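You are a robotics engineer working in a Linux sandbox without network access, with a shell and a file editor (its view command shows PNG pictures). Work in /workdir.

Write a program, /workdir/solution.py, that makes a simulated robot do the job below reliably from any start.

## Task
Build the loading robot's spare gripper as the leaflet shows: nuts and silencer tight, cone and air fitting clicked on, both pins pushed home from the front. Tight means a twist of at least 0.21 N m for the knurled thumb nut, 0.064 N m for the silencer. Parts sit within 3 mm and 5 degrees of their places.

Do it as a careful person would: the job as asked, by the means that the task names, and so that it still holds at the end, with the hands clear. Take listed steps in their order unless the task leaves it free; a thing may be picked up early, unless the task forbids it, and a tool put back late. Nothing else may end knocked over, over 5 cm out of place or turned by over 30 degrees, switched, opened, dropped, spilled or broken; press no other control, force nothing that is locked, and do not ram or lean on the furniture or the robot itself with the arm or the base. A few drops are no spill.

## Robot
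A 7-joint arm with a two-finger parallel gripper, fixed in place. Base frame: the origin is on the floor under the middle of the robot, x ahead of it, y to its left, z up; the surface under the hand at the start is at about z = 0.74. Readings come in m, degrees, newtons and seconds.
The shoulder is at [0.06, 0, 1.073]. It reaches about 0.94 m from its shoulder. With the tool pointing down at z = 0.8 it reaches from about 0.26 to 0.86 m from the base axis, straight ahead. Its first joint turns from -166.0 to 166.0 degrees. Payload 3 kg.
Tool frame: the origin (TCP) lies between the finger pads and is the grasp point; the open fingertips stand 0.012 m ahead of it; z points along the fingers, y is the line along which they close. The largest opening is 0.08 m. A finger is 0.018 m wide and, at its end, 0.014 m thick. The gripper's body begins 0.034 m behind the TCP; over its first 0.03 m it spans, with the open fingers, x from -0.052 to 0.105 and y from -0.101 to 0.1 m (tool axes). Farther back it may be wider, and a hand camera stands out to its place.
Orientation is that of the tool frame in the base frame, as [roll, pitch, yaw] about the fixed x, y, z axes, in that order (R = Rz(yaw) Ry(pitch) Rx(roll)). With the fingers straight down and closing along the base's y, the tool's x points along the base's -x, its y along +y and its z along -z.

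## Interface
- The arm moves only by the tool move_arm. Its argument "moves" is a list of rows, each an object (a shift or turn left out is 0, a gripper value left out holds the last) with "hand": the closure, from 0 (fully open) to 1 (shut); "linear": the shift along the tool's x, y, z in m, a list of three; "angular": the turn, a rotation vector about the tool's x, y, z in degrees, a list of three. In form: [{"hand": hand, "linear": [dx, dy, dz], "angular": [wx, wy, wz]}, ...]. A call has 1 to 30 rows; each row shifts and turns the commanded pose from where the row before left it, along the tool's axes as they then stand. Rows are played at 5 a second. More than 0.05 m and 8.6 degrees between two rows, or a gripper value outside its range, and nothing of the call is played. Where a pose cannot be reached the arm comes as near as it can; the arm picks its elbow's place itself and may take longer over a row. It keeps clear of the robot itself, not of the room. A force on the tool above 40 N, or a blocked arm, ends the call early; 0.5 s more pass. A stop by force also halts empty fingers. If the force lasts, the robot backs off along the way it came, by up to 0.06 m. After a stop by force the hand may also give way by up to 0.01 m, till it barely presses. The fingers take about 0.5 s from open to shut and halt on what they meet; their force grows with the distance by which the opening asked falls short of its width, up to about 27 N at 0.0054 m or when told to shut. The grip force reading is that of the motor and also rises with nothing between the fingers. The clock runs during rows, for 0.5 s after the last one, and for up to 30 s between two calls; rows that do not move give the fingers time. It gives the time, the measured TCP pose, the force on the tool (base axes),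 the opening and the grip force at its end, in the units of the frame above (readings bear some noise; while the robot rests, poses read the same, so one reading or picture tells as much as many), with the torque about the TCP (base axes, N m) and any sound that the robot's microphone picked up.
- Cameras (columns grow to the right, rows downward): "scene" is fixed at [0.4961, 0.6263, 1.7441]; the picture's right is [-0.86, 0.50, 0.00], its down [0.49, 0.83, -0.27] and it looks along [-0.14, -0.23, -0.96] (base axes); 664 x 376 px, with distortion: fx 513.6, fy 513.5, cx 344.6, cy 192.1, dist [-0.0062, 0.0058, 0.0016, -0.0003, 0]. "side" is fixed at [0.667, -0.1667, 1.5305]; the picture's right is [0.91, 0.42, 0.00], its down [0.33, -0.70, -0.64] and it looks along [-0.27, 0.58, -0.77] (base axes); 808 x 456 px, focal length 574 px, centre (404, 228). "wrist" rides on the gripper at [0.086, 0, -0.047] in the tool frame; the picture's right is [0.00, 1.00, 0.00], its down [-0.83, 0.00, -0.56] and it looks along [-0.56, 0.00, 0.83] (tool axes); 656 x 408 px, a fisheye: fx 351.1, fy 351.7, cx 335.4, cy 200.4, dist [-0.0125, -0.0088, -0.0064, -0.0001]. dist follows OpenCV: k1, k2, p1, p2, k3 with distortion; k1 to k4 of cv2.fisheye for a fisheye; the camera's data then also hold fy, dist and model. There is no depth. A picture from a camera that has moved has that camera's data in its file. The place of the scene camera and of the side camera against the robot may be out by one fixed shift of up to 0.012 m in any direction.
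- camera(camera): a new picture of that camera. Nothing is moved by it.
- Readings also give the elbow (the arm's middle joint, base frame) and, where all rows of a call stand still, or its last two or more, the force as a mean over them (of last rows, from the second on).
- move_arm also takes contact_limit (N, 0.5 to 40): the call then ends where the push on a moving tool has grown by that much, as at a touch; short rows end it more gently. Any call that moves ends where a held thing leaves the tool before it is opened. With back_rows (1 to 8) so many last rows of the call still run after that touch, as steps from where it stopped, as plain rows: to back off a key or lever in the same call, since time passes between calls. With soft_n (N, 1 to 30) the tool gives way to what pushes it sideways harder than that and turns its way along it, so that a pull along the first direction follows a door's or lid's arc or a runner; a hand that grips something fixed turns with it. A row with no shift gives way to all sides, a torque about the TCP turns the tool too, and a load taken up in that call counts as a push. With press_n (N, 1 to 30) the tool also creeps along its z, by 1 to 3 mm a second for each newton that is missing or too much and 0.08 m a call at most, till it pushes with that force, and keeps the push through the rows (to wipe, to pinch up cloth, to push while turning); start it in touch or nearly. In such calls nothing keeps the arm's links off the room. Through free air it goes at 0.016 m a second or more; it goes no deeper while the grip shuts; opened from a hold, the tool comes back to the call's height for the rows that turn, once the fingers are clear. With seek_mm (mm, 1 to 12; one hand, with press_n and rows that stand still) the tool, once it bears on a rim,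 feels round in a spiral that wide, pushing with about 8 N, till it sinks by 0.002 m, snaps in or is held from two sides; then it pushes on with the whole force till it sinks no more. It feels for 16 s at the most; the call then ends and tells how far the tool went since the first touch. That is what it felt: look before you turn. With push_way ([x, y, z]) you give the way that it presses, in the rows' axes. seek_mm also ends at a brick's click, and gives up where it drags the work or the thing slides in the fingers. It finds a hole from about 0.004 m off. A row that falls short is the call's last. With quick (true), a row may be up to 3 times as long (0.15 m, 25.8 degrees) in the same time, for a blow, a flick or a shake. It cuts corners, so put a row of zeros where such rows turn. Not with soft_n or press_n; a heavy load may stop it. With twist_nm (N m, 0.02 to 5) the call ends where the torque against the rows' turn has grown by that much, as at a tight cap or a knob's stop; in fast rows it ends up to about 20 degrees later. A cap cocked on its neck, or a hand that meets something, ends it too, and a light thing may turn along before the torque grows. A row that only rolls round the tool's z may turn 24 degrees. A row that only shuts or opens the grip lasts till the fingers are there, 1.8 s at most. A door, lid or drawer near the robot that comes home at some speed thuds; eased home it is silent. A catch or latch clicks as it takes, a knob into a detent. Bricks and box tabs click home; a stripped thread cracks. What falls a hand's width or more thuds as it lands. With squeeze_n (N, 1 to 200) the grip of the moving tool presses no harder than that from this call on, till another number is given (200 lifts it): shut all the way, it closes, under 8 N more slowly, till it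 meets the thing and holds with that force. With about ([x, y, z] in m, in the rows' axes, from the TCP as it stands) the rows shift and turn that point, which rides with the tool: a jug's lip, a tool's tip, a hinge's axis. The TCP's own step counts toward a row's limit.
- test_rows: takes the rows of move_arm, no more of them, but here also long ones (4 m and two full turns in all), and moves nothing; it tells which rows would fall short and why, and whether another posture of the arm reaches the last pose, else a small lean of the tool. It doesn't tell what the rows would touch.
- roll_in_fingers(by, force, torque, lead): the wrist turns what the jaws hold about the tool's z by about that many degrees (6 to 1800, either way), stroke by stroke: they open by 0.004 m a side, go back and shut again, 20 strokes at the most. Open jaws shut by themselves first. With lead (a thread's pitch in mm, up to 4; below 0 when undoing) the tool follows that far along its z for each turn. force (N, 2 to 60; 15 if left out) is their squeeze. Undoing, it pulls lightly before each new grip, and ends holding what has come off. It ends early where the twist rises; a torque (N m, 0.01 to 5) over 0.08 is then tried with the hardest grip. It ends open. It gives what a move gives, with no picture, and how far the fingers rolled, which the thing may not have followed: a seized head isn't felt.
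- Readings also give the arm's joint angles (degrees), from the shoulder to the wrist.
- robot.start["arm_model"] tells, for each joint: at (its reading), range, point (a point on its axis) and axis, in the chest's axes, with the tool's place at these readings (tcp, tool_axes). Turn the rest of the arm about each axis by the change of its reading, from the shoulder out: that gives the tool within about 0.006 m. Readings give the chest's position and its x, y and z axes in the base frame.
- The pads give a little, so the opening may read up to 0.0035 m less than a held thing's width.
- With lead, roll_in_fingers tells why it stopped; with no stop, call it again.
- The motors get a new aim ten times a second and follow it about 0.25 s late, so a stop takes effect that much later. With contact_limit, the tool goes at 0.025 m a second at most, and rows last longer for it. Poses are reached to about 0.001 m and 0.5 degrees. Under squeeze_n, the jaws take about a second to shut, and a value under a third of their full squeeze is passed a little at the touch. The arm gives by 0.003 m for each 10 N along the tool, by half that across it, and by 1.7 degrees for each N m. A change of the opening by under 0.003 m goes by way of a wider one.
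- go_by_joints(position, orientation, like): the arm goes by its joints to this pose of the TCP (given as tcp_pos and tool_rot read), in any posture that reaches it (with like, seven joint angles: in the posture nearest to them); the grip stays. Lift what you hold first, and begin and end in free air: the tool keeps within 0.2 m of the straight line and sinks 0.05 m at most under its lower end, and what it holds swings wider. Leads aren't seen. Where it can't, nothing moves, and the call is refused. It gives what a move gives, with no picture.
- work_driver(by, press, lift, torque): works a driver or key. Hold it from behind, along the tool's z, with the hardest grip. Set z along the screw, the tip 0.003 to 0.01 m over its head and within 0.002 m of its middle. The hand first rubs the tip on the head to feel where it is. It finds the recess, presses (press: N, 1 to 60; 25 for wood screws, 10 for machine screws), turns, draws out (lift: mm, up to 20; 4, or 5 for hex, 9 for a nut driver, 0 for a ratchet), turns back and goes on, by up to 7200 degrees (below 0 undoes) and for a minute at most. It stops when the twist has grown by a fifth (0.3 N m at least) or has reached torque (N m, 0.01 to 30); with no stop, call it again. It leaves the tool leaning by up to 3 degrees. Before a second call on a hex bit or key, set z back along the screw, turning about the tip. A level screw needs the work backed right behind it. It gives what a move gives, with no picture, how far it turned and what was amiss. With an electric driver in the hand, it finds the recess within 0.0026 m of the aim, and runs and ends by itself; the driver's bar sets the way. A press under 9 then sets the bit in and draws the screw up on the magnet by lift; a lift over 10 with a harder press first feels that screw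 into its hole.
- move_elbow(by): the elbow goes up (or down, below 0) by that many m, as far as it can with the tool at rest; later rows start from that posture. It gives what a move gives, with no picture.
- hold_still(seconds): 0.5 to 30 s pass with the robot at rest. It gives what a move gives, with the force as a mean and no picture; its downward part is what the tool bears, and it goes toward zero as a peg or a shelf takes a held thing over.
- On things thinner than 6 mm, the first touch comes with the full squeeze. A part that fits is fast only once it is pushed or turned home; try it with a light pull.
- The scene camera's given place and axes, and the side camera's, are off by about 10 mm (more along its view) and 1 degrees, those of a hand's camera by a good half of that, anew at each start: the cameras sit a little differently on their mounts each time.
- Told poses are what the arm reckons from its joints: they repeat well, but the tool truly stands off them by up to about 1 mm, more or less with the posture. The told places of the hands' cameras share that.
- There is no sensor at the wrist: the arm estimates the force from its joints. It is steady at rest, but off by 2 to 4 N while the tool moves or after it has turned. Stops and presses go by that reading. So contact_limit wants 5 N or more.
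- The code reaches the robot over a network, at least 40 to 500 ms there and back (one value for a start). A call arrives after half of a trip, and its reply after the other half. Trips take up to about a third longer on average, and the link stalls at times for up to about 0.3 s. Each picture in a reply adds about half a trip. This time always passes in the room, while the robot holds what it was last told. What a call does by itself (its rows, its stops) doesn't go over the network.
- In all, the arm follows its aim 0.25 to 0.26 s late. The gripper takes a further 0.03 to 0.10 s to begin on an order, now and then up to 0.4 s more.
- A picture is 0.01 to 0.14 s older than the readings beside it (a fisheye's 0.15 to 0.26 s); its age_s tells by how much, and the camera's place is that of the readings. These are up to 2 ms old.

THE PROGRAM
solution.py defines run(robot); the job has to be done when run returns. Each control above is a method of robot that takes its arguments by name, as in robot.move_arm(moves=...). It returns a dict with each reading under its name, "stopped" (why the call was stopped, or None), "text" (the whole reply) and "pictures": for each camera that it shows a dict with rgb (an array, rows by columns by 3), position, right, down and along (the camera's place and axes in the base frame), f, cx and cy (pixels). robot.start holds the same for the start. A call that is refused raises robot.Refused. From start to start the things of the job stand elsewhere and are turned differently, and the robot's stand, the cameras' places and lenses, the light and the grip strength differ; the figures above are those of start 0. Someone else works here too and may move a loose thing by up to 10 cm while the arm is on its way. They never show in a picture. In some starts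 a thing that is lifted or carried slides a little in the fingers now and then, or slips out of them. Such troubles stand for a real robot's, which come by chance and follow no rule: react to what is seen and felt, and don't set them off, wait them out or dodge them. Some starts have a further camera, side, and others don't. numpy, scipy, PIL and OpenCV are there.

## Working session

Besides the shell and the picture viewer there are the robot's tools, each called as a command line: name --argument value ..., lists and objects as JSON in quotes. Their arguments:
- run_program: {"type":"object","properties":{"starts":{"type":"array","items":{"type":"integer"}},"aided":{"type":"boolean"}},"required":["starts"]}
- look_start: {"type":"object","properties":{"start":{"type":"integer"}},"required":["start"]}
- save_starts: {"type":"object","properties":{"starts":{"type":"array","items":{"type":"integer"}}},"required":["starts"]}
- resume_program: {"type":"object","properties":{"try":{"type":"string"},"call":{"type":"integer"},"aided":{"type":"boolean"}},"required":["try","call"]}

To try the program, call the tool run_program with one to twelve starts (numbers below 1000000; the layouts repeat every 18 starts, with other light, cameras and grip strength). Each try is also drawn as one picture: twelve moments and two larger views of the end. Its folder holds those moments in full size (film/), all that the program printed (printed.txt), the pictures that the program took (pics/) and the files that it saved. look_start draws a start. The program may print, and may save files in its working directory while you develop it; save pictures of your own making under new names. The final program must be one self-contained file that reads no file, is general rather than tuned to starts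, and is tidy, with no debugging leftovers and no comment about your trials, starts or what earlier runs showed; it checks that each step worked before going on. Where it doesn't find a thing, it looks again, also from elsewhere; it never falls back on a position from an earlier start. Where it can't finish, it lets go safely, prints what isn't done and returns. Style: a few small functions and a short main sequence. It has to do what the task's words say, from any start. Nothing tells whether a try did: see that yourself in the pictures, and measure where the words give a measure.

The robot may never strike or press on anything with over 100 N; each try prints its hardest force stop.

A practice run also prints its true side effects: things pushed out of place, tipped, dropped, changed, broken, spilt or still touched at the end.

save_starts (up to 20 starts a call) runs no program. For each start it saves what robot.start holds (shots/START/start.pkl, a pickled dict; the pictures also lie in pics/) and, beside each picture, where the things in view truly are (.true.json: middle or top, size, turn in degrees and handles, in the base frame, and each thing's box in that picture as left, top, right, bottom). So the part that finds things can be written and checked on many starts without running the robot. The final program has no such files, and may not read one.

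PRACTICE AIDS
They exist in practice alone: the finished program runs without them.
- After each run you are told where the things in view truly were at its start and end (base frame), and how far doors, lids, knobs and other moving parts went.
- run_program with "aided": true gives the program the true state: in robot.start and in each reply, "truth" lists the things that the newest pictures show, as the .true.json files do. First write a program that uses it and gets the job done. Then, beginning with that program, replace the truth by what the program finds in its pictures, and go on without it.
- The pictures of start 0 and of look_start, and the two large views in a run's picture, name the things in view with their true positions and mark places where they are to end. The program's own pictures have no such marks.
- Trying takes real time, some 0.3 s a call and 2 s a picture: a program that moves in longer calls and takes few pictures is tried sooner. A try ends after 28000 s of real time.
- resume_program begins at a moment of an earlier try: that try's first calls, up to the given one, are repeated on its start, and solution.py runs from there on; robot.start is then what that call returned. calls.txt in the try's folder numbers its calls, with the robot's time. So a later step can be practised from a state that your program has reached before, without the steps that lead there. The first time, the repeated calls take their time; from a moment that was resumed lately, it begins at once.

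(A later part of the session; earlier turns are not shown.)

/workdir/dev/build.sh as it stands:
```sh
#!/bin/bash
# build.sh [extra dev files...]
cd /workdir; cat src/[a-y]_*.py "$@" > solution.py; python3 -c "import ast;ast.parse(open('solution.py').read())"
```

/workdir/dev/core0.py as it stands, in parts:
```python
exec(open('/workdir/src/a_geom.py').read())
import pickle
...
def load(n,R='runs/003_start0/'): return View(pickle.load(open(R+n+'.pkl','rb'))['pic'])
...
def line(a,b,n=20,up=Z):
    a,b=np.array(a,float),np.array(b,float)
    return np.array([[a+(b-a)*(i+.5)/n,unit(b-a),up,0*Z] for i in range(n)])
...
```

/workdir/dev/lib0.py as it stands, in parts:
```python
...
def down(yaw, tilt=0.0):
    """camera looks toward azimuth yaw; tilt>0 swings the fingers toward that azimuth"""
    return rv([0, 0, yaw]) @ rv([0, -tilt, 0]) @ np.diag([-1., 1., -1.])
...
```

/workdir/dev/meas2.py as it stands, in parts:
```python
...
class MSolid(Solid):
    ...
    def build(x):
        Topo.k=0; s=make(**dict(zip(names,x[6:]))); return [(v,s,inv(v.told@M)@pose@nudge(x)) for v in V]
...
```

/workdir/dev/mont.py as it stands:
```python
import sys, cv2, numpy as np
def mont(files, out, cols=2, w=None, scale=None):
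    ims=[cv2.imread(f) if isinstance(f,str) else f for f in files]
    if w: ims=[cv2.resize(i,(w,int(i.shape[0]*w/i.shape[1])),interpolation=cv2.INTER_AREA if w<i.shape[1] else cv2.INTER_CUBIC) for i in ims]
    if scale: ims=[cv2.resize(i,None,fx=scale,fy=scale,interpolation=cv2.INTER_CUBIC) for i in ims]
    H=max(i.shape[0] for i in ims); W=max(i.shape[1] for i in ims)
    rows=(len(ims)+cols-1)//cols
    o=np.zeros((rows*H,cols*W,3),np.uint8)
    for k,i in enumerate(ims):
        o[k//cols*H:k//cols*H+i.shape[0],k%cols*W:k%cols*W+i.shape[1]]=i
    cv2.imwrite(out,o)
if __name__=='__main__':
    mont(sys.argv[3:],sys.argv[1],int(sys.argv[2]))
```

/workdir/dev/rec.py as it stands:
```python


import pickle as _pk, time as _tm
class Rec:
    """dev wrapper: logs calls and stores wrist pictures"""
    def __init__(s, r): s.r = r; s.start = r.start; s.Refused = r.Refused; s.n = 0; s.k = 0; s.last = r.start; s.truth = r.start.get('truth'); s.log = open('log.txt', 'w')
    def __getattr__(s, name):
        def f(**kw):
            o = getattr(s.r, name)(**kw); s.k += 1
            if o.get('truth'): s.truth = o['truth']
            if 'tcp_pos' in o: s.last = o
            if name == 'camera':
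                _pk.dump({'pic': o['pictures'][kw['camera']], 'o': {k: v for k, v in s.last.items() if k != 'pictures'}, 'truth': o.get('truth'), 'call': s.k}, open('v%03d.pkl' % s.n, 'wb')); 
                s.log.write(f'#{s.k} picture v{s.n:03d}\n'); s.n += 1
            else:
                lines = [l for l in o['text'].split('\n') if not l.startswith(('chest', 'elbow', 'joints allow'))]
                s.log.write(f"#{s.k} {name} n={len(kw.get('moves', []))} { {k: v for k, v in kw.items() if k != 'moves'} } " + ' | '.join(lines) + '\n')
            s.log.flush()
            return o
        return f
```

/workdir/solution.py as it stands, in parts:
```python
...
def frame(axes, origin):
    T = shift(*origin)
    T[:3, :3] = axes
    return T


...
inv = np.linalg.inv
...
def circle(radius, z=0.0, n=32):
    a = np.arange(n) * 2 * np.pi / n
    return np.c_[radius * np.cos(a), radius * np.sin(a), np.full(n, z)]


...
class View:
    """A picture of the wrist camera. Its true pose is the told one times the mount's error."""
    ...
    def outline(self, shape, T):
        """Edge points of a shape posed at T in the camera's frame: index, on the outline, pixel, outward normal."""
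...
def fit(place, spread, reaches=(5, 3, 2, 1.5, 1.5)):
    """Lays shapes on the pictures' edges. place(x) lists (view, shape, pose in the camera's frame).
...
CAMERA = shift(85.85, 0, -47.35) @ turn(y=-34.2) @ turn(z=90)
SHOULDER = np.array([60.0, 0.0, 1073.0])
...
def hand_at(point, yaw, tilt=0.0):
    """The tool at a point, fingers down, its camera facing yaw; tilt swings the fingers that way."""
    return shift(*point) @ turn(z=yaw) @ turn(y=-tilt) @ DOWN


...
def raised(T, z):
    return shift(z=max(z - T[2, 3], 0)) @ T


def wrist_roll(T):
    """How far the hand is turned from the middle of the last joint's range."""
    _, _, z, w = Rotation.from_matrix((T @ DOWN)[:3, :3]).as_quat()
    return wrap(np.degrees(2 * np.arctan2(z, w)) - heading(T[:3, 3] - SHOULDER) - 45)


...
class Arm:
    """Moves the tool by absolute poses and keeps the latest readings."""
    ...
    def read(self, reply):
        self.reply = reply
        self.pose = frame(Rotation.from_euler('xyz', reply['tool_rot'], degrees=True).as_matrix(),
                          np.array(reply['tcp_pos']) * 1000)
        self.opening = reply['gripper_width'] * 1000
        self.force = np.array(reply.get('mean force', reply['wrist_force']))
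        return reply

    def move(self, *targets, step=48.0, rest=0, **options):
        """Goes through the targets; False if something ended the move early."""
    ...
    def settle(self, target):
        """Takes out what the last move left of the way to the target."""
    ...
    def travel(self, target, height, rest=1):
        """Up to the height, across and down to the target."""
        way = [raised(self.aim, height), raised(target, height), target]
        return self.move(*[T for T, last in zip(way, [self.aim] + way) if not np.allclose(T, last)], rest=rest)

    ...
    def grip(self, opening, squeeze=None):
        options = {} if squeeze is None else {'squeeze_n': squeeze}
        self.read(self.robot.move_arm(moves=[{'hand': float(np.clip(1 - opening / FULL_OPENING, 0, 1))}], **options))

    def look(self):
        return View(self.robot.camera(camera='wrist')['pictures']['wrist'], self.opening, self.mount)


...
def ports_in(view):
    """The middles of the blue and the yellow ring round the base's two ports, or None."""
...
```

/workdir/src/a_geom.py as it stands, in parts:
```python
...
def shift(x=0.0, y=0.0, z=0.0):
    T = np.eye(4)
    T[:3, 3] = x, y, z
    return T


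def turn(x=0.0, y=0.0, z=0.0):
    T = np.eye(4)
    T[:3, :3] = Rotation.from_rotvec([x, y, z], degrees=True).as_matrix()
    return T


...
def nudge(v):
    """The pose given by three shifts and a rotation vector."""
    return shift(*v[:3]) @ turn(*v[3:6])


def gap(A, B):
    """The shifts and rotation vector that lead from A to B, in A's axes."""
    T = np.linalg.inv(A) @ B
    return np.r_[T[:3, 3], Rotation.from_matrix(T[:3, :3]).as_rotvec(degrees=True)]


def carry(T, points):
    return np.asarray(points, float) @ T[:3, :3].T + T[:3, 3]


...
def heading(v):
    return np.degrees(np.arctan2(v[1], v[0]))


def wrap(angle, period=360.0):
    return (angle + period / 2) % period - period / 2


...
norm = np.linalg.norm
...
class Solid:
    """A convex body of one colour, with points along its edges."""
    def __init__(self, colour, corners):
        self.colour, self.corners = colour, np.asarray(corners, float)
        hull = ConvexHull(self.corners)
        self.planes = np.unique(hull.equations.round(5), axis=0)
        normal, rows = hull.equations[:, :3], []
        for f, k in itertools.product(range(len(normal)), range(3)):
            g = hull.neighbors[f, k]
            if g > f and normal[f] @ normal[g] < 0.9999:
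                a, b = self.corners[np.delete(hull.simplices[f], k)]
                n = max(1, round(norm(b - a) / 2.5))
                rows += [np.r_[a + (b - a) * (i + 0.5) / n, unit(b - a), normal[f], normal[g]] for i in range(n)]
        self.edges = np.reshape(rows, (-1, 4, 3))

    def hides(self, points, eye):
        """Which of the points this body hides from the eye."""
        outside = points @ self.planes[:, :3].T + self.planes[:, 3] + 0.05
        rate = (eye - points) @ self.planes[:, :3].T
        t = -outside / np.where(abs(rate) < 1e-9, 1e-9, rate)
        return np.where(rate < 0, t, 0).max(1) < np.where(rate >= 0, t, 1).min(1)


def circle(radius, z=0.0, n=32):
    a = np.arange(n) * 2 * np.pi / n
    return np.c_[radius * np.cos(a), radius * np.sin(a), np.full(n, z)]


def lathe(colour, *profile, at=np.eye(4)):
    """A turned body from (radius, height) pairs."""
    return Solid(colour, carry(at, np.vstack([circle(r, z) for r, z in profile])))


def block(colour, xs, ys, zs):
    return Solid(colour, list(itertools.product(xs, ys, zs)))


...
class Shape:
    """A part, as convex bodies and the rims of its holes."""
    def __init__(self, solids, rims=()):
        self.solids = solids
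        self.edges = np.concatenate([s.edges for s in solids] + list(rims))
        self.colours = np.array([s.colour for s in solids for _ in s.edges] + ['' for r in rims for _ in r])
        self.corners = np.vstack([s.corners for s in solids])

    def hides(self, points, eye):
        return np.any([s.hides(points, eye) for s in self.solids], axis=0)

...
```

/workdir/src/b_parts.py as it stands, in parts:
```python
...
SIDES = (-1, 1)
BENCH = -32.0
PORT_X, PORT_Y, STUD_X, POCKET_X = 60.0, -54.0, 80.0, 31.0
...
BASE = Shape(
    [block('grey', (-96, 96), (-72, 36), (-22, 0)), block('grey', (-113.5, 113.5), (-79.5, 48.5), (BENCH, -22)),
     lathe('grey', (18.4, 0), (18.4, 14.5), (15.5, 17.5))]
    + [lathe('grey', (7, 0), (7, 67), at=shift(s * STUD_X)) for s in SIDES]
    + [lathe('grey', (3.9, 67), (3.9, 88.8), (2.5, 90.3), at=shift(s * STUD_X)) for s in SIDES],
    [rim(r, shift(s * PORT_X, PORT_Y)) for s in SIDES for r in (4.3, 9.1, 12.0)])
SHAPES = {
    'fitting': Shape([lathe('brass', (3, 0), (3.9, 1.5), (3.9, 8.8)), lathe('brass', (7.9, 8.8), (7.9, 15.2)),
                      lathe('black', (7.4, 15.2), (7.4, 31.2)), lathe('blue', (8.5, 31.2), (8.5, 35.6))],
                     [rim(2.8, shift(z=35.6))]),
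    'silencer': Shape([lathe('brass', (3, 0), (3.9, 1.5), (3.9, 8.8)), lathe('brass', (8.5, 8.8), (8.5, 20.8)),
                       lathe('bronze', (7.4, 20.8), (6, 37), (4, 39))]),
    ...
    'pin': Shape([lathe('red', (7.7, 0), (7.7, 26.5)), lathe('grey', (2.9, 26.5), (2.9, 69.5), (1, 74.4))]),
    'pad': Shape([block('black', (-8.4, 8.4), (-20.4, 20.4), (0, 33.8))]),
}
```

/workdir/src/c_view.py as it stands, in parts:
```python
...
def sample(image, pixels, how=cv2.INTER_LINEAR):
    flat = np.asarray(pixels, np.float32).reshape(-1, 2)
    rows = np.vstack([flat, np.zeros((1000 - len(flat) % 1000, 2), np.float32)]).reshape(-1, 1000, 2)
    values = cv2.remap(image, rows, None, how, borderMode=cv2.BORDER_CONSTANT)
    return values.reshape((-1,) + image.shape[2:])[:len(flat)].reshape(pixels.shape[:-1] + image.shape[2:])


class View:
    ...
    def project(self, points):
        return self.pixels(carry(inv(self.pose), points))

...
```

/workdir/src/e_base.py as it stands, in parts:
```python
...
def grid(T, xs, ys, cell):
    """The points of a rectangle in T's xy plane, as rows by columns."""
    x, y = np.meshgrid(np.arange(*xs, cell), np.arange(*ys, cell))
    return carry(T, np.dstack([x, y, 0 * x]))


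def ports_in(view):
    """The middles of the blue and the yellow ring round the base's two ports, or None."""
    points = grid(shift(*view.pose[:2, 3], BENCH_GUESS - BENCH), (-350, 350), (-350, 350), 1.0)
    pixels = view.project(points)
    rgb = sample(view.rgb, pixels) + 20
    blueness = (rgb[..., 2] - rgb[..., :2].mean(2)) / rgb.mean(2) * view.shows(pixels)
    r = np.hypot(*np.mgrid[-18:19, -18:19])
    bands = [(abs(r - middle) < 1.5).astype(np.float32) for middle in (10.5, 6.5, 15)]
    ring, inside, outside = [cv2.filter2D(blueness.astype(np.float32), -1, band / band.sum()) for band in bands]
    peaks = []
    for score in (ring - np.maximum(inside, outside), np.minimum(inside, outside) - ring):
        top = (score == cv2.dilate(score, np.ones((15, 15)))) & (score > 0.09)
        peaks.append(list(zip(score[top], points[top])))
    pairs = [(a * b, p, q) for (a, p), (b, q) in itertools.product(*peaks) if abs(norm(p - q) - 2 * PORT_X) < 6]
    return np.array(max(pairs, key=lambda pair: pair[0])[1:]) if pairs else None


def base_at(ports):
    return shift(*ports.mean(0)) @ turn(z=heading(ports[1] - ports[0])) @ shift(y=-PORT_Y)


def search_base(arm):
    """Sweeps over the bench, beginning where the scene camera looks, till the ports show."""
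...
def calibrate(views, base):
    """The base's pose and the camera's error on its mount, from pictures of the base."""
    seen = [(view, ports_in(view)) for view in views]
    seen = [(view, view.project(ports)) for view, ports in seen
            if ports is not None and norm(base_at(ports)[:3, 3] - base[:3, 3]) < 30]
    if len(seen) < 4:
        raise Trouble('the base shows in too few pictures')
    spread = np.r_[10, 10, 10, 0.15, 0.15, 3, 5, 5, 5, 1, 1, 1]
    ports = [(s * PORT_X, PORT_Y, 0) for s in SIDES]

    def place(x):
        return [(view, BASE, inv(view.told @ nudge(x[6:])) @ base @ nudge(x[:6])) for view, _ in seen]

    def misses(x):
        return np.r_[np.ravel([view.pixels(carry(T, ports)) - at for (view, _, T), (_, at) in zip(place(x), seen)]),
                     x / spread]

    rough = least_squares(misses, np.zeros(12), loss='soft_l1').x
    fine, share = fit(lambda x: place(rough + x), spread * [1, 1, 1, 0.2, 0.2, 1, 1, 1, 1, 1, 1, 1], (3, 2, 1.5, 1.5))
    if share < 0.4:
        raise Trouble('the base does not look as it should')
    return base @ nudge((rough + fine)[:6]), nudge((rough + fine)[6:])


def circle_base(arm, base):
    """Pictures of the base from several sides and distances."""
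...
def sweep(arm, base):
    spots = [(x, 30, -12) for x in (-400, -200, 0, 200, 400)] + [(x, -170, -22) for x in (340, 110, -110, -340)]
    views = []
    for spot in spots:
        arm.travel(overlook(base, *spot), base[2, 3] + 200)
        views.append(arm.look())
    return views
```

```bash
cd /workdir; ls runs; for d in runs/00[5-9]* runs/01*; do echo $d; cat $d/printed.txt; tail -1 $d/calls.txt; grep -c stopped $d/log.txt; done
```

```text
002_start0
003_start0
004_start0
005_start0
005_start12
005_start14
005_start3
005_start6
005_start7
runs/005_start0
5 views [ 4.1326e+02  3.8547e+02  7.7142e+02 -3.0000e-02  1.0000e-02 -4.5010e+01] [ 0.17 -0.84 -0.73 -0.71  0.19  0.45]
all [ 4.1324e+02  3.8549e+02  7.7142e+02 -2.0000e-02  3.0000e-02 -4.4960e+01] [-0.15 -0.81 -0.71 -0.7   0.28  0.42]
real 57.59377694129944 21:53:51
30 47.8 s camera
0
runs/005_start12
5 views [ 3.4315e+02  4.5585e+02  7.7163e+02 -4.0000e-02  2.0000e-02 -4.5010e+01] [ 2.48 -0.48  4.86  0.73  0.09 -0.13]
all [ 3.4316e+02  4.5587e+02  7.7141e+02 -4.0000e-02 -0.0000e+00 -4.4980e+01] [ 2.65 -0.25  4.98  0.82  0.04 -0.18]
real 62.70780372619629 21:53:34
30 46.5 s camera
0
runs/005_start14
Traceback (most recent call last):
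  File "solution.py", line 514, in run
    b, m = calibrate(views, base); print('5 views', gap(np.eye(4), b).round(2), gap(np.eye(4), m).round(2))
           ~~~~~~~~~^^^^^^^^^^^^^
  File "solution.py", line 446, in calibrate
    raise Trouble('the base shows in too few pictures')
<run_path>.Trouble: the base shows in too few pictures
12 20.3 s camera
0
runs/005_start3
5 views [ 3.7743e+02  3.4994e+02  7.7129e+02 -6.0000e-02  4.0000e-02 -4.4950e+01] [-6.48 -2.78  0.25 -0.1   0.61 -0.04]
all [ 3.7756e+02  3.4992e+02  7.7106e+02 -7.0000e-02  8.0000e-02 -4.4950e+01] [-6.7  -2.37  0.6   0.03  0.67 -0.04]
real 59.6072723865509 21:53:31
30 39.6 s camera
0
runs/005_start6
Traceback (most recent call last):
  File "solution.py", line 514, in run
    b, m = calibrate(views, base); print('5 views', gap(np.eye(4), b).round(2), gap(np.eye(4), m).round(2))
           ~~~~~~~~~^^^^^^^^^^^^^
  File "solution.py", line 446, in calibrate
    raise Trouble('the base shows in too few pictures')
<run_path>.Trouble: the base shows in too few pictures
12 16.0 s camera
0
runs/005_start7
5 views [ 3.0815e+02  4.9095e+02  7.7180e+02 -6.0000e-02  1.0000e-02 -4.4780e+01] [ 1.96 -0.85 -6.57  0.28  0.03 -0.65]
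all [ 3.0825e+02  4.9080e+02  7.7192e+02 -5.0000e-02  2.0000e-02 -4.5090e+01] [ 3.21 -1.13 -6.69  0.19 -0.28 -0.4 ]
real 57.076255798339844 21:53:30
30 39.6 s camera
0
runs/01*cat: 'runs/01*/printed.txt': No such file or directory
tail: cannot open 'runs/01*/calls.txt' for reading: No such file or directory
grep: runs/01*/log.txt: No such file or directory
```

```bash
cd /workdir
cat > dev/tools.py <<'E'
import glob,pickle,sys,time,json,os
sys.path.insert(0,'/workdir/dev')
for _f in sorted(glob.glob('/workdir/src/[a-z]_*.py')): exec(compile(open(_f).read(),_f,'exec'))
from mont import mont
np.set_printoptions(suppress=True,precision=2,linewidth=170)
def raw(run,k): return pickle.load(open(f'/workdir/runs/{run}/v{k:03d}.pkl','rb'))
def view(run,k,mount=np.eye(4)):
    d=raw(run,k); return View(d['pic'],d['o']['gripper_width']*1000,mount)
def bgr(v): return np.clip(v.rgb[...,::-1],0,255).astype('uint8').copy()
def overlay(v,items,scale=2,box=None):
    im=cv2.resize(bgr(v),None,fx=scale,fy=scale,interpolation=cv2.INTER_CUBIC); U=[]
    for s,T in items:
        idx,o,u,n=v.outline(s,inv(v.pose)@T); U.append(u)
        for p,oo in zip(u,o): cv2.circle(im,tuple(int(a) for a in (p+.5)*scale*16-8),12,(0,255,255) if oo else (255,0,255),-1,cv2.LINE_AA,4)
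    if box:
        c=(U[0].min(0)+U[0].max(0))/2*scale; c=np.clip(c,box//2,np.array(im.shape[1::-1])-box//2).astype(int)
        im=im[c[1]-box//2:c[1]+box//2,c[0]-box//2:c[0]+box//2]
    return im
E
python3 - <<'E'
exec(open('dev/tools.py').read())
ims=[]
for r in ('005_start6','005_start14'):
    for k in range(6):
        v=view(r,k); p=ports_in(v); print(r,k,None if p is None else p[:,:2].ravel())
        if k in(1,3,4): ims.append(bgr(v))
mont(ims,'dev/m1.png',3)
E
```

```text
005_start6 0 [295.8 489.7 383.8 401.7]
005_start6 1 None
005_start6 2 [288.9 489.1 376.9 401.1]
005_start6 3 [292.8 490.9 201.8 418.9]
005_start6 4 [300.3 487.8 388.3 400.8]
005_start6 5 None
005_start14 0 [ 285.9 -295.9  203.9 -379.9]
005_start14 1 [ 288.4 -301.3  207.4 -382.3]
005_start14 2 None
005_start14 3 None
005_start14 4 None
005_start14 5 [ 275.5 -301.1  289.5 -180.1]
```

View /workdir/dev/m1.png

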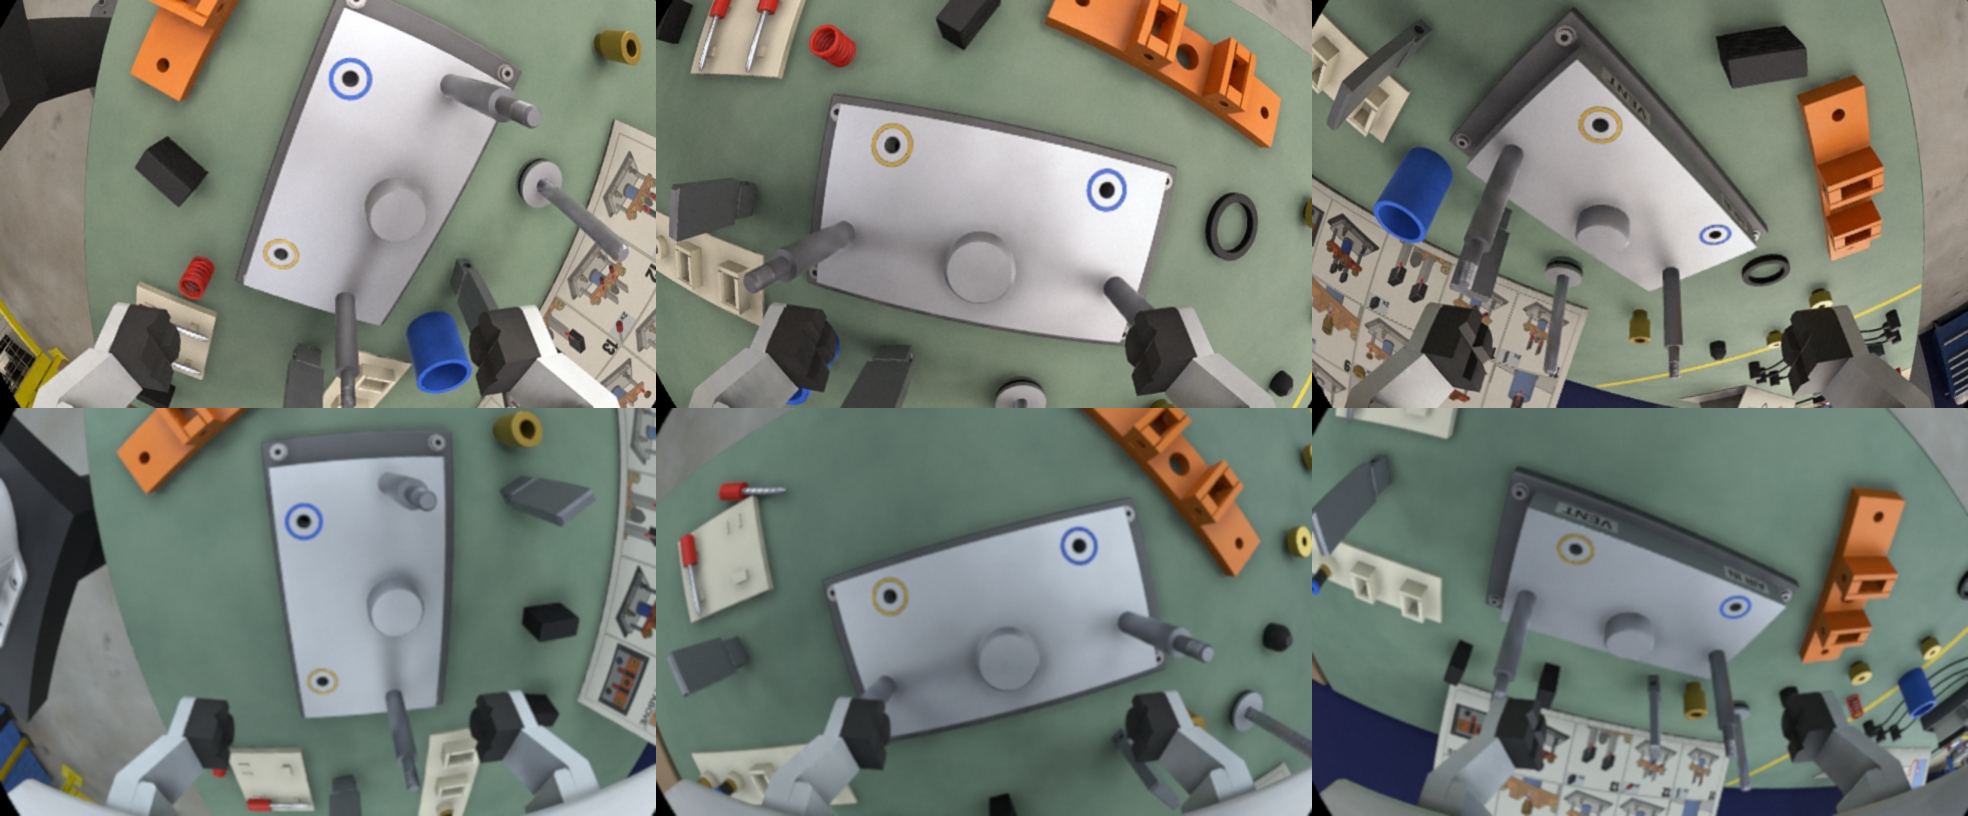

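```bash
cd /workdir; python3 - <<'E'
s=open('src/e_base.py').read()
s=s.replace("""        peaks.append(list(zip(score[top], points[top])))
    pairs = [(a * b, p, q) for (a, p), (b, q) in itertools.product(*peaks) if abs(norm(p - q) - 2 * PORT_X) < 6]
""","""        peaks.append(list(zip(score[top], outside[top], points[top])))
    pairs = [(a * b, p, q) for (a, by_p, p), (b, by_q, q) in itertools.product(*peaks)
             if abs(norm(p - q) - 2 * PORT_X) < 15 and abs(by_p - by_q) < 0.2 and abs(by_p + by_q) < 0.6]
""")
open('src/e_base.py','w').write(s)
E
python3 - <<'E'
exec(open('dev/tools.py').read())
for r in ('005_start6','005_start14'):
    V=[view(r,k) for k in range(6)]; P=[ports_in(v) for v in V]; print([p is not None for p in P])
    b,m=calibrate(V[1:],base_at(P[0])); print(gap(np.eye(4),b),gap(np.eye(4),m))
base,m,_=pickle.load(open('runs/005_start0/cal.pkl','rb'))
def ortho(n,z,xs,ys):
    v=View(pickle.load(open(f'runs/003_start0/{n}.pkl','rb'))['pic'],80,m)
    im=sample(bgr(v),v.project(grid(base@shift(z=z+BENCH),xs,ys,0.25)),cv2.INTER_CUBIC)[::-1].copy()
    for x in range(xs[0],xs[1],10):
        cv2.line(im,((x-xs[0])*4,0),((x-xs[0])*4,8),(0,0,255)); 
        if x%20==0: cv2.putText(im,str(x),((x-xs[0])*4-10,20),0,.4,(0,0,255))
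    for y in range(ys[0],ys[1],10):
        cv2.line(im,(0,(ys[1]-y)*4-1),(8,(ys[1]-y)*4-1),(0,0,255)); cv2.putText(im,str(y),(10,(ys[1]-y)*4+3),0,.4,(0,0,255))
    return im
mont([ortho('rack0',4,(150,390),(20,120)),ortho('rack0',20,(150,390),(20,120)),ortho('pin0',5,(150,390),(-190,-90)),ortho('rack2',20,(150,390),(20,120))],'dev/m1.png',2)
E
```

```text
[True, True, True, True, True, True]
[378.07 491.3  771.43  -0.05   0.05 -44.97] [ 3.28  4.9  14.77 -0.22  0.12  0.08]
[True, True, True, True, True, True]
[ 279.06 -378.9   771.64   -0.05    0.01 -135.25] [-5.91  4.56 -9.44  0.06  0.28  0.83]
```

View /workdir/dev/m1.png

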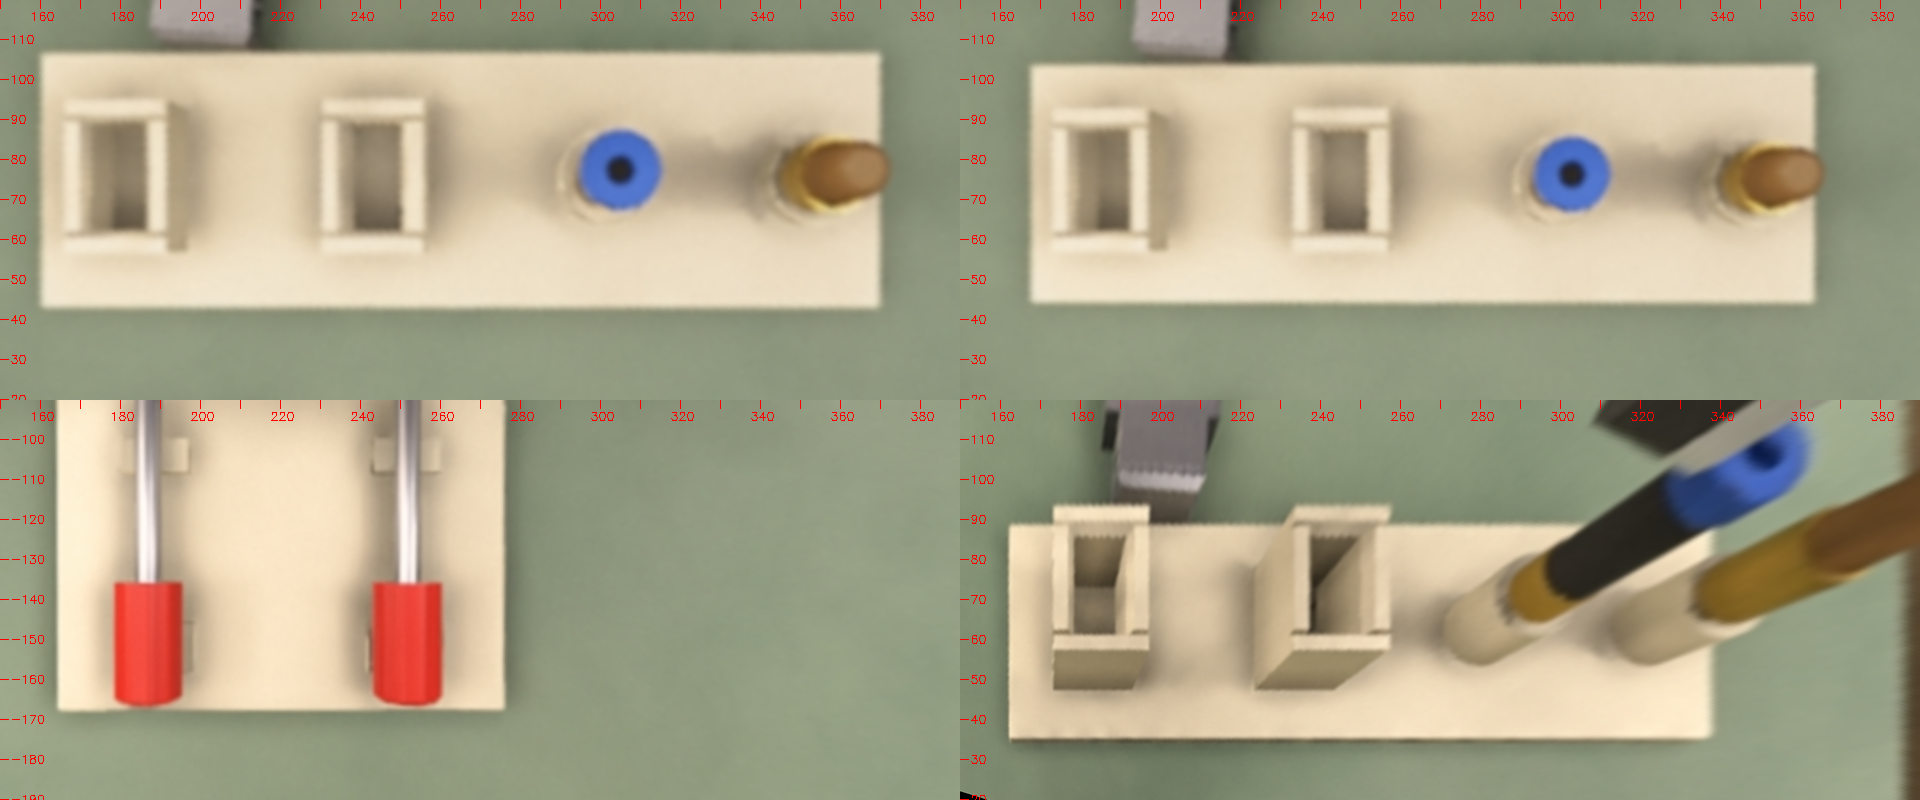

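```bash
cd /workdir; python3 - <<'E'
s=open('src/a_geom.py').read()
s=s.replace("""        self.edges = np.reshape(rows, (-1, 4, 3))
""","""        self.edges = np.reshape(rows, (-1, 4, 3))
        self.faces = self.corners[hull.simplices]

    def skin(self, cell=3.0):
        \"\"\"Points all over the surface.\"\"\"
        points = []
        for a, b, c in self.faces:
            u, v = np.meshgrid(*[np.linspace(0, 1, int(norm(p - a) / cell) + 2) for p in (b, c)])
            points.append(a + np.outer(u[u + v <= 1], b - a) + np.outer(v[u + v <= 1], c - a))
        points = np.vstack(points)
        return points[np.unique((points / cell).round(), axis=0, return_index=True)[1]]

    def distance(self, points):
        return (points @ self.planes[:, :3].T + self.planes[:, 3]).max(-1)
""")
s=s.replace("""        self.corners = np.vstack([s.corners for s in solids])
""","""        self.corners = np.vstack([s.corners for s in solids])
        self.skin = np.vstack([s.skin() for s in solids])
        self.middle = (self.corners.min(0) + self.corners.max(0)) / 2
""")
open('src/a_geom.py','w').write(s)
s=open('src/e_base.py').read()
s=s.replace("0.15, 0.15, 3, 5, 5, 5, 1, 1, 1]","0.15, 0.15, 3, 8, 8, 12, 1, 1, 1]")
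open('src/e_base.py','w').write(s)
s=open('src/b_parts.py').read()
s=s.replace("""    'pad': Shape([block('black', (-8.4, 8.4), (-20.4, 20.4), (0, 33.8))]),
}""","""    'pad': Shape([block('black', (-8.4, 8.4), (-20.4, 20.4), (0, 33.8))]),
    'stand': Shape([block('cream', (-105, 105), (-32, 32), (0, 4))]
                   + [block('cream', (x - 12, x + 12), (-18, 18), (4, 20)) for x in (-80, -20)]
                   + [lathe('cream', (10.5, 4), (10.5, 15.8), at=shift(x)) for x in (35, 85)]),
    'rack': Shape([block('cream', (-56, 56), (-40, 40), (0, 5))]
                  + [block('cream', (s * 22, s * 38), ys, (5, z)) for s in SIDES
                     for ys, z in (((-30, -18), 8), ((20, 28), 12))]),
}
FLAT_SIDED = ('head', 'jaw', 'pad')""")
open('src/b_parts.py','w').write(s)
E
cat > src/h_plan.py <<'E'


# ---------------------------------------------------------------- choosing a grip

FINGER = Solid('', [(sx * x, y, z) for sx in SIDES for z, x, ys in ((12, 9.5, (0, 13)), (-36, 11, (0, 27)))
                    for y in ys])
BODY = [Solid('', [(sx * x, sy * y, z) for sx in SIDES for sy in SIDES
                   for z, x, y in ((-35, 21, 101), (-55, 30, 103), (-105, 33, 103))]),
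        block('', (64, 106), (-22, 22), (-105, -30)),
        lathe('', (50, -95), (62, -150), (62, -280))]

# Where the pads may close on a part (in its frame) and how wide it is there along its x and y.
GRIPS = {
    'fitting': ([(0, 0, 25)], 17, 17),
    'silencer': ([(0, 0, 23)], 17, 17),
    'collar': ([(0, 0, 13)], 50.6, 50.6),
    'barrel': ([(0, 0, 46)], 46.8, 46.8),
    'piston': ([(0, 0, 99)], 11.4, 11.4),
    'spring': ([(0, 0, 30)], 20.4, 20.4),
    'head': ([(s * POCKET_X, 0, 33) for s in SIDES], None, 44),
    'nut': ([(0, 0, 20)], 28.8, 28.8),
    'bush': ([(0, 0, 34)], 24.6, 24.6),
    'cone': ([(0, 0, 14)], 25, 25),
    'jaw': ([(0, 0, 76)], 8, 31.6),
    'pin': ([(0, 0, 12)], 15.4, 15.4),
    'pad': ([(0, 0, 27)], 16.8, 40.8),
}
SLACK = 12.0


def lean(T):
    """How far the fingers point away from straight down."""
    return np.degrees(np.arccos(np.clip(-T[2, 2], -1, 1)))


def hand_corners(opening):
    fingers = [FINGER.corners * [1, s, 1] + [0, s * opening / 2, 0] for s in SIDES]
    return np.vstack(fingers), np.vstack([solid.corners for solid in BODY])


def crowding(T, opening, obstacles, floor):
    """A cost that grows as the hand at T comes near to things; infinite where it would touch them."""
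    points = carry(inv(T), obstacles)
    points = points[(points[:, 2] < 20) & (abs(points[:, :2]) < 135).all(1)]
    finger = np.c_[points[:, 0], abs(points[:, 1]) - opening / 2, points[:, 2]]
    finger = finger[(finger[:, 2] < 12.2) & (abs(finger[:, :2]) < 45).all(1)]
    by_fingers = FINGER.distance(finger).min(initial=30)
    by_body = min(solid.distance(points[points[:, 2] < -15]).min(initial=40) for solid in BODY)
    by_body = min(by_body, carry(T, hand_corners(opening)[1])[:, 2].min() - floor)
    if by_fingers < 1 or by_body < 2:
        return np.inf
    return 6 * np.exp(-by_fingers / 3) + 10 * np.exp(-by_body / 7)


def strain(T):
    """A cost for poses near the ends of the arm's range."""
    wrist = carry(T, [0, 0, -210]) - SHOULDER
    if abs(wrist_roll(T)) > 152 or lean(T) > 80:
        return np.inf
    return (lean(T) / 35) ** 2 + ((wrist_roll(T) + 35) / 170) ** 2 + max(norm(wrist) - 720, 0) / 25


def near(points, T, radius=260):
    return points[norm(points[:, :2] - T[:2, 3], axis=1) < radius]


def grips(thing, floor):
    """The hand's poses that can close on a thing, each with the thing's width there."""
    spots, width_x, width_y = GRIPS[thing.kind]
    for spot, yaw, tilt in itertools.product(spots, range(0, 360, 90 if thing.kind in FLAT_SIDED else 15),
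                                             range(-120, 121, 10)):
        T = thing.pose @ hand_at(spot, yaw, tilt)
        width = width_x if yaw % 180 == 90 else width_y
        if width and lean(T) < 62 and abs(T[2, 1]) < 0.2:
            lift = max(floor + 0.8 - carry(T, hand_corners(width)[0])[:, 2].min(), 0)
            yield shift(z=lift) @ T, width, lift


def seats_like(kind, seat):
    """The poses that a part may end in: it fits the same when turned about its axis."""
    return [seat @ turn(z=angle) for angle in range(0, 360, 180 if kind in FLAT_SIDED else 15)]


def drawn_back(kind, seat, by):
    """A part's pose so far back along the way that it goes in."""
    return seat @ shift(z=-by if kind == 'pin' else by)


def placings(kind, held, width, seat, depth, obstacles, floor):
    """(cost, pose of the part) for each way to put in a part that sits at held in the hand, best first."""
    found = []
    for end in seats_like(kind, seat):
        cost = strain(end @ inv(held))
        for by in (0, depth / 2, depth + 10):
            if np.isfinite(cost):
                cost += crowding(drawn_back(kind, end, by) @ inv(held), width + 6, obstacles, floor) / 2
        if np.isfinite(cost):
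            found.append((cost, end))
    return sorted(found, key=lambda option: option[0])
E
cat > dev/e5.py <<'E'

class Thing:
    def __init__(s, kind, pose): s.kind, s.pose, s.built = kind, pose, False
    @property
    def shape(s): return SHAPES[s.kind]
KIND = {'seal collar': 'collar', 'cylinder barrel': 'barrel', 'piston': 'piston', 'return spring': 'spring', 'gripper head': 'head', 'rod bush': 'bush',
        'gripper jaw': 'jaw', 'lock pin': 'pin', 'jaw pad': 'pad', 'drive cone': 'cone', 'knurled thumb nut': 'nut', 'air fitting': 'fitting'}
def from_truth(t):
    k = KIND[t['name']]; T = shift(*np.array(t['centre']) * 1000) @ turn(z=t['yaw'])
    if k == 'pin': T = T @ turn(x=-90 - t['tilt'] * 0.4) @ turn(z=90)
    return Thing(k, T @ shift(*-SHAPES[k].middle))
STEPS = [('fitting', shift(-60, -54, -8.8), 9), ('silencer', shift(60, -54, -8.8), 9), ('collar', shift(), 18), ('barrel', shift(z=8), 10), ('piston', shift(z=17.5), 49),
         ('spring', shift(z=66), 64), ('head', shift(z=67), 63), ('nut', shift(-80, 0, 80.7), 10), ('nut', shift(80, 0, 80.7), 10), ('bush', shift(z=68.7), 61), ('cone', shift(z=115), 15),
         ('jaw', shift(-31, 0, 81), 22), ('jaw', shift(31, 0, 81), 22), ('pin', shift(-31, -48.5, 92) @ turn(x=-90) @ turn(z=90), 48), ('pin', shift(31, -48.5, 92) @ turn(x=-90) @ turn(z=90), 48),
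         ('pad', shift(-31, 0, 136), 30), ('pad', shift(31, 0, 136), 30)]
def f(T): return gap(np.eye(4), T).round(1)
class Job:
    def obstacles(s, but): return np.vstack([carry(s.base, BASE.skin)] + [carry(t.pose, t.shape.skin) for t in s.things if t is not but])
def refine(thing, views):
    up = thing.kind in FLAT_SIDED or thing.kind == 'pin'
    c = carry(thing.pose, thing.shape.middle); P = thing.pose
    mk = lambda x: shift(*c) @ nudge(x) @ shift(*-c) @ P
    x, share = fit(lambda x: [(v, thing.shape, inv(v.pose) @ mk(x)) for v in views], [4, 4, .1 if thing.kind != 'pin' else .5, .02, .02, 4 if up else .01], (6, 4, 3, 2, 1.5, 1.5))
    thing.pose = mk(x); print('  refine', x.round(2), round(share, 2))
def in_hand(arm, thing, held):
    v = arm.look(); C = inv(CAMERA @ arm.mount)
    x, share = fit(lambda x: [(v, thing.shape, C @ nudge(x) @ held)], [1.5, 1, 1.5, 1, 2, 1], (6, 4, 3, 2, 1.5, 1.5))
    print('  in hand', x.round(2), round(share, 2)); return nudge(x) @ held
def say(robot, tag):
    r = robot.last
    print('  ', tag, '#%d' % robot.k, 't', r['t'], 'w', r['gripper_width'], 'F', r['wrist_force'], 'M', r['wrist_torque'], [l for l in r['text'].split('\n') if not l.startswith(('t:', 'tcp', 'tool', 'wrist', 'grip', 'joint', 'elbow', 'chest', 'mean'))])
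def truth_of(robot, job, thing):
    if not robot.truth: return
    c = carry(thing.pose, thing.shape.middle)
    L = [t for t in robot.truth if KIND.get(t['name']) == thing.kind]
    if L:
        t = min(L, key=lambda t: norm(np.array(t['centre']) * 1000 - c))
        print('   truth', carry(inv(job.base), np.array(t['centre']) * 1000).round(1), 'foot/top', (np.array(t['foot_top_z']) * 1000 - job.base[2, 3]).round(1), 'tilt', t['tilt'], 'yaw', round(wrap(t['yaw'] - heading(job.base[:3, 0]))), 'mine', carry(inv(job.base), c).round(1))
def step(robot, arm, job, kind, seat, depth):
    base = job.base; floor = base[2, 3] + BENCH; seat = base @ seat
    thing = [t for t in job.things if t.kind == kind and not t.built][0]
    obs = job.obstacles(thing); top = obs[:, 2].max(); print(kind, '#%d' % robot.k)
    def plan():
        o1, o2 = near(obs, thing.pose), near(obs, seat)
        G = sorted([(strain(T) + crowding(T, w + SLACK, o1, floor) + lift / 4, T, w) for T, w, lift in grips(thing, floor)], key=lambda g: g[0])
        best = []
        for c, T, w in G[:30]:
            if not np.isfinite(c) or best and c > min(b[0] for b in best): break
            P = placings(kind, inv(T) @ thing.pose, w, seat, depth, o2, floor)
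            if P: best.append((c + P[0][0], T, w, P[0][1]))
        return min(best, key=lambda b: b[0])
    c, T, w, end = plan(); G = inv(thing.pose) @ T
    print('  plan', round(c, 2), 'lean', lean(T).round(), 'roll', wrist_roll(T).round(), 'w', w, 'place lean', lean(end @ G).round(), 'roll', wrist_roll(end @ G).round())
    arm.grip(80)
    arm.travel(T @ shift(z=-max(55, thing.shape.middle[2] * 2 - GRIPS[kind][0][0][2] + 30)), top + 30)
    refine(thing, [arm.look()]); truth_of(robot, job, thing)
    T = thing.pose @ G
    arm.grip(w + SLACK)
    arm.move(T @ shift(z=-25)); arm.move(T, step=5, rest=1, contact_limit=8); arm.settle(T)
    arm.grip(0, 200); arm.move(rest=2); say(robot, 'gripped')
    held = inv(arm.pose) @ thing.pose
    held = shift(y=-carry(held, GRIPS[kind][0][0])[1]) @ held
    hang = T[2, 3] - carry(thing.pose, thing.shape.corners)[:, 2].min()
    arm.move(shift(z=20) @ arm.aim, step=10)
    arm.travel(drawn_back(kind, end, depth + 15) @ inv(held), top + max(hang, 12) + 15)
    held = in_hand(arm, thing, held); thing.pose = arm.pose @ held; truth_of(robot, job, thing)
    goal = lambda by: drawn_back(kind, end, by) @ inv(held)
    left = lambda: gap(end, arm.pose @ held)[:3].round(1)
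    arm.move(goal(depth + 3), rest=1); arm.settle(goal(depth + 3)); print('  over', left())
    arm.move(goal(-3), step=2, rest=1, contact_limit=6); print('  left', left()); say(robot, 'in')
    way = (inv(arm.aim) @ end)[:3, 2] * (1 if kind == 'pin' else -1)
    if kind not in ('spring',):
        arm.move(rest=10, press_n=6 if kind in ('nut', 'silencer') else 15, push_way=way.round(4).tolist()); print('  pressed', left()); say(robot, 'press')
    if abs(left()[2]) > (3 if kind not in ('nut', 'silencer') else 10.5):
        arm.move(rest=5, press_n=12, push_way=way.round(4).tolist(), seek_mm=3); print('  sought', left()); say(robot, 'seek')
    thing.pose = arm.pose @ held
    if kind in ('nut', 'silencer'):
        arm.look(); truth_of(robot, job, thing)
        for i in range(12):
            arm.read(robot.roll_in_fingers(by=360, force=12, torque=0.09 if kind == 'silencer' else 0.28, lead=1.25)); arm.aim = arm.pose
            print('  rolled', left(), 'roll', wrist_roll(arm.pose).round()); say(robot, 'roll')
            if 'twist' in arm.reply['text'] or 'tight' in arm.reply['text'] or arm.reply['stopped']: break
        thing.pose = end
    arm.grip(w + 6); say(robot, 'open')
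    arm.move(shift(z=30) @ arm.aim, step=8); thing.built = True
    arm.move(raised(arm.aim, job.obstacles(None)[:, 2].max() + 25), rest=1); arm.grip(80)
    arm.look(); truth_of(robot, job, thing)
    if kind == 'spring': thing.pose = base @ shift(z=31.5)
def run(robot):
    robot = Rec(robot); arm = Arm(robot); job = Job(); T0 = robot.truth
    base = search_base(arm); views = circle_base(arm, base) + sweep(arm, base)
    job.base, arm.mount = calibrate(views, base); print(f(job.base), f(arm.mount))
    _pk.dump((job.base, arm.mount, robot.n), open('cal.pkl', 'wb'))
    job.things = [from_truth(t) for t in T0] + [Thing('silencer', job.base @ shift(350, 75, -25)), Thing('stand', job.base @ shift(265, 75, BENCH)), Thing('rack', job.base @ shift(220, -128, BENCH))]
    for s in STEPS:
        try: step(robot, arm, job, *s)
        except Exception as e:
            import traceback; traceback.print_exc(); break
    for c in ('side', 'scene'): robot.camera(camera=c)
    if 1:
        p = robot.start['pictures']['side']; c = np.array(p['position']) * 1000 + np.array(p['along']) * 450
E
cat > dev/e6.py <<'E'
_run = run
def run(robot):
    if abs(robot.start['tcp_pos'][0] - 0.3465) > 1e-3: return _run(robot)
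    robot = Rec(robot); arm = Arm(robot)
    p = robot.start['pictures']['side']; c = np.array(p['position']) * 1000 + np.array(p['along']) * 480
    r, d, a = np.array(p['right']), np.array(p['down']), np.array(p['along'])
    for x in (r, a, -r):
        T = frame(Rotation.from_matrix(np.c_[x, np.cross(d, x), d]).as_matrix(), c + d * 90)
        print(arm.move(T, rest=2)); robot.camera(camera='side')
E
dev/build.sh dev/rec.py dev/e5.py dev/e6.py; python3 - <<'E'
import time; t=time.time()
exec(open('/workdir/solution.py').read()); print(time.time()-t, len(BASE.skin))
import pickle,json
base,m,_=pickle.load(open('runs/005_start0/cal.pkl','rb'))
job=Job(); job.base=base; job.things=[from_truth(t) for t in json.load(open('shots/0/pics/000_scene.true.json'))['things']]+[Thing('silencer', job.base @ shift(350, 75, -25)), Thing('stand', job.base @ shift(265, 75, BENCH)), Thing('rack', job.base @ shift(220, -128, BENCH))]
floor=base[2,3]+BENCH
for kind,seat,depth in STEPS:
    t=time.time(); seat=base@seat
    thing=[t for t in job.things if t.kind==kind and not t.built][0]; obs=job.obstacles(thing)
    o1,o2=near(obs,thing.pose),near(obs,seat)
    G=sorted([(strain(T)+crowding(T,w+SLACK,o1,floor)+lift/4,T,w) for T,w,lift in grips(thing,floor)],key=lambda g:g[0]); best=[]
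    for c,T,w in G[:30]:
        if not np.isfinite(c) or best and c>min(b[0] for b in best): break
        P=placings(kind,inv(T)@thing.pose,w,seat,depth,o2,floor)
        if P: best.append((c+P[0][0],c,T,w,P[0][1]))
    if best:
        c,c1,T,w,end=min(best,key=lambda b:b[0]); Gp=inv(thing.pose)@T
        print(kind,len(G),round(c1,2),round(c,2),lean(T).round(),wrist_roll(T).round(),w,lean(end@Gp).round(),wrist_roll(end@Gp).round(),round(time.time()-t,1))
    else: print(kind,'none',G[0][0])
    thing.pose=seat if kind!='spring' else base@shift(z=31.5); thing.built=True
E
```

```text
0.7705934047698975 14770
fitting 312 0.31 0.63 10.0 -110.0 17 10.0 -55.0 1.1
silencer 312 0.03 0.8 0.0 -31.0 17 0.0 -55.0 1.5
collar 312 0.05 1.16 0.0 -54.0 50.6 0.0 -92.0 1.2
barrel 312 0.16 0.38 0.0 -14.0 46.8 0.0 -2.0 0.6
piston 312 0.03 0.08 0.0 -39.0 11.4 0.0 -32.0 0.5
spring none 0.05077895604271175
head 52 0.75 2.73 0.0 47.0 44 0.0 46.0 0.1
nut 312 0.03 0.44 0.0 -42.0 28.8 0.0 -131.0 1.3
nut 312 0.03 0.3 0.0 -31.0 28.8 0.0 36.0 1.5
bush 312 0.34 2.66 10.0 -51.0 24.6 10.0 43.0 1.4
cone 312 0.08 0.35 0.0 -72.0 25 0.0 -32.0 1.3
jaw 52 0.84 0.9 0.0 9.0 8 0.0 -51.0 0.1
jaw 52 0.03 0.31 0.0 -34.0 31.6 0.0 46.0 0.1
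pin none inf
pin none inf
pad 52 0.11 0.63 0.0 -28.0 40.8 0.0 39.0 0.1
pad 52 0.23 0.64 0.0 40.0 16.8 0.0 -44.0 0.1
```

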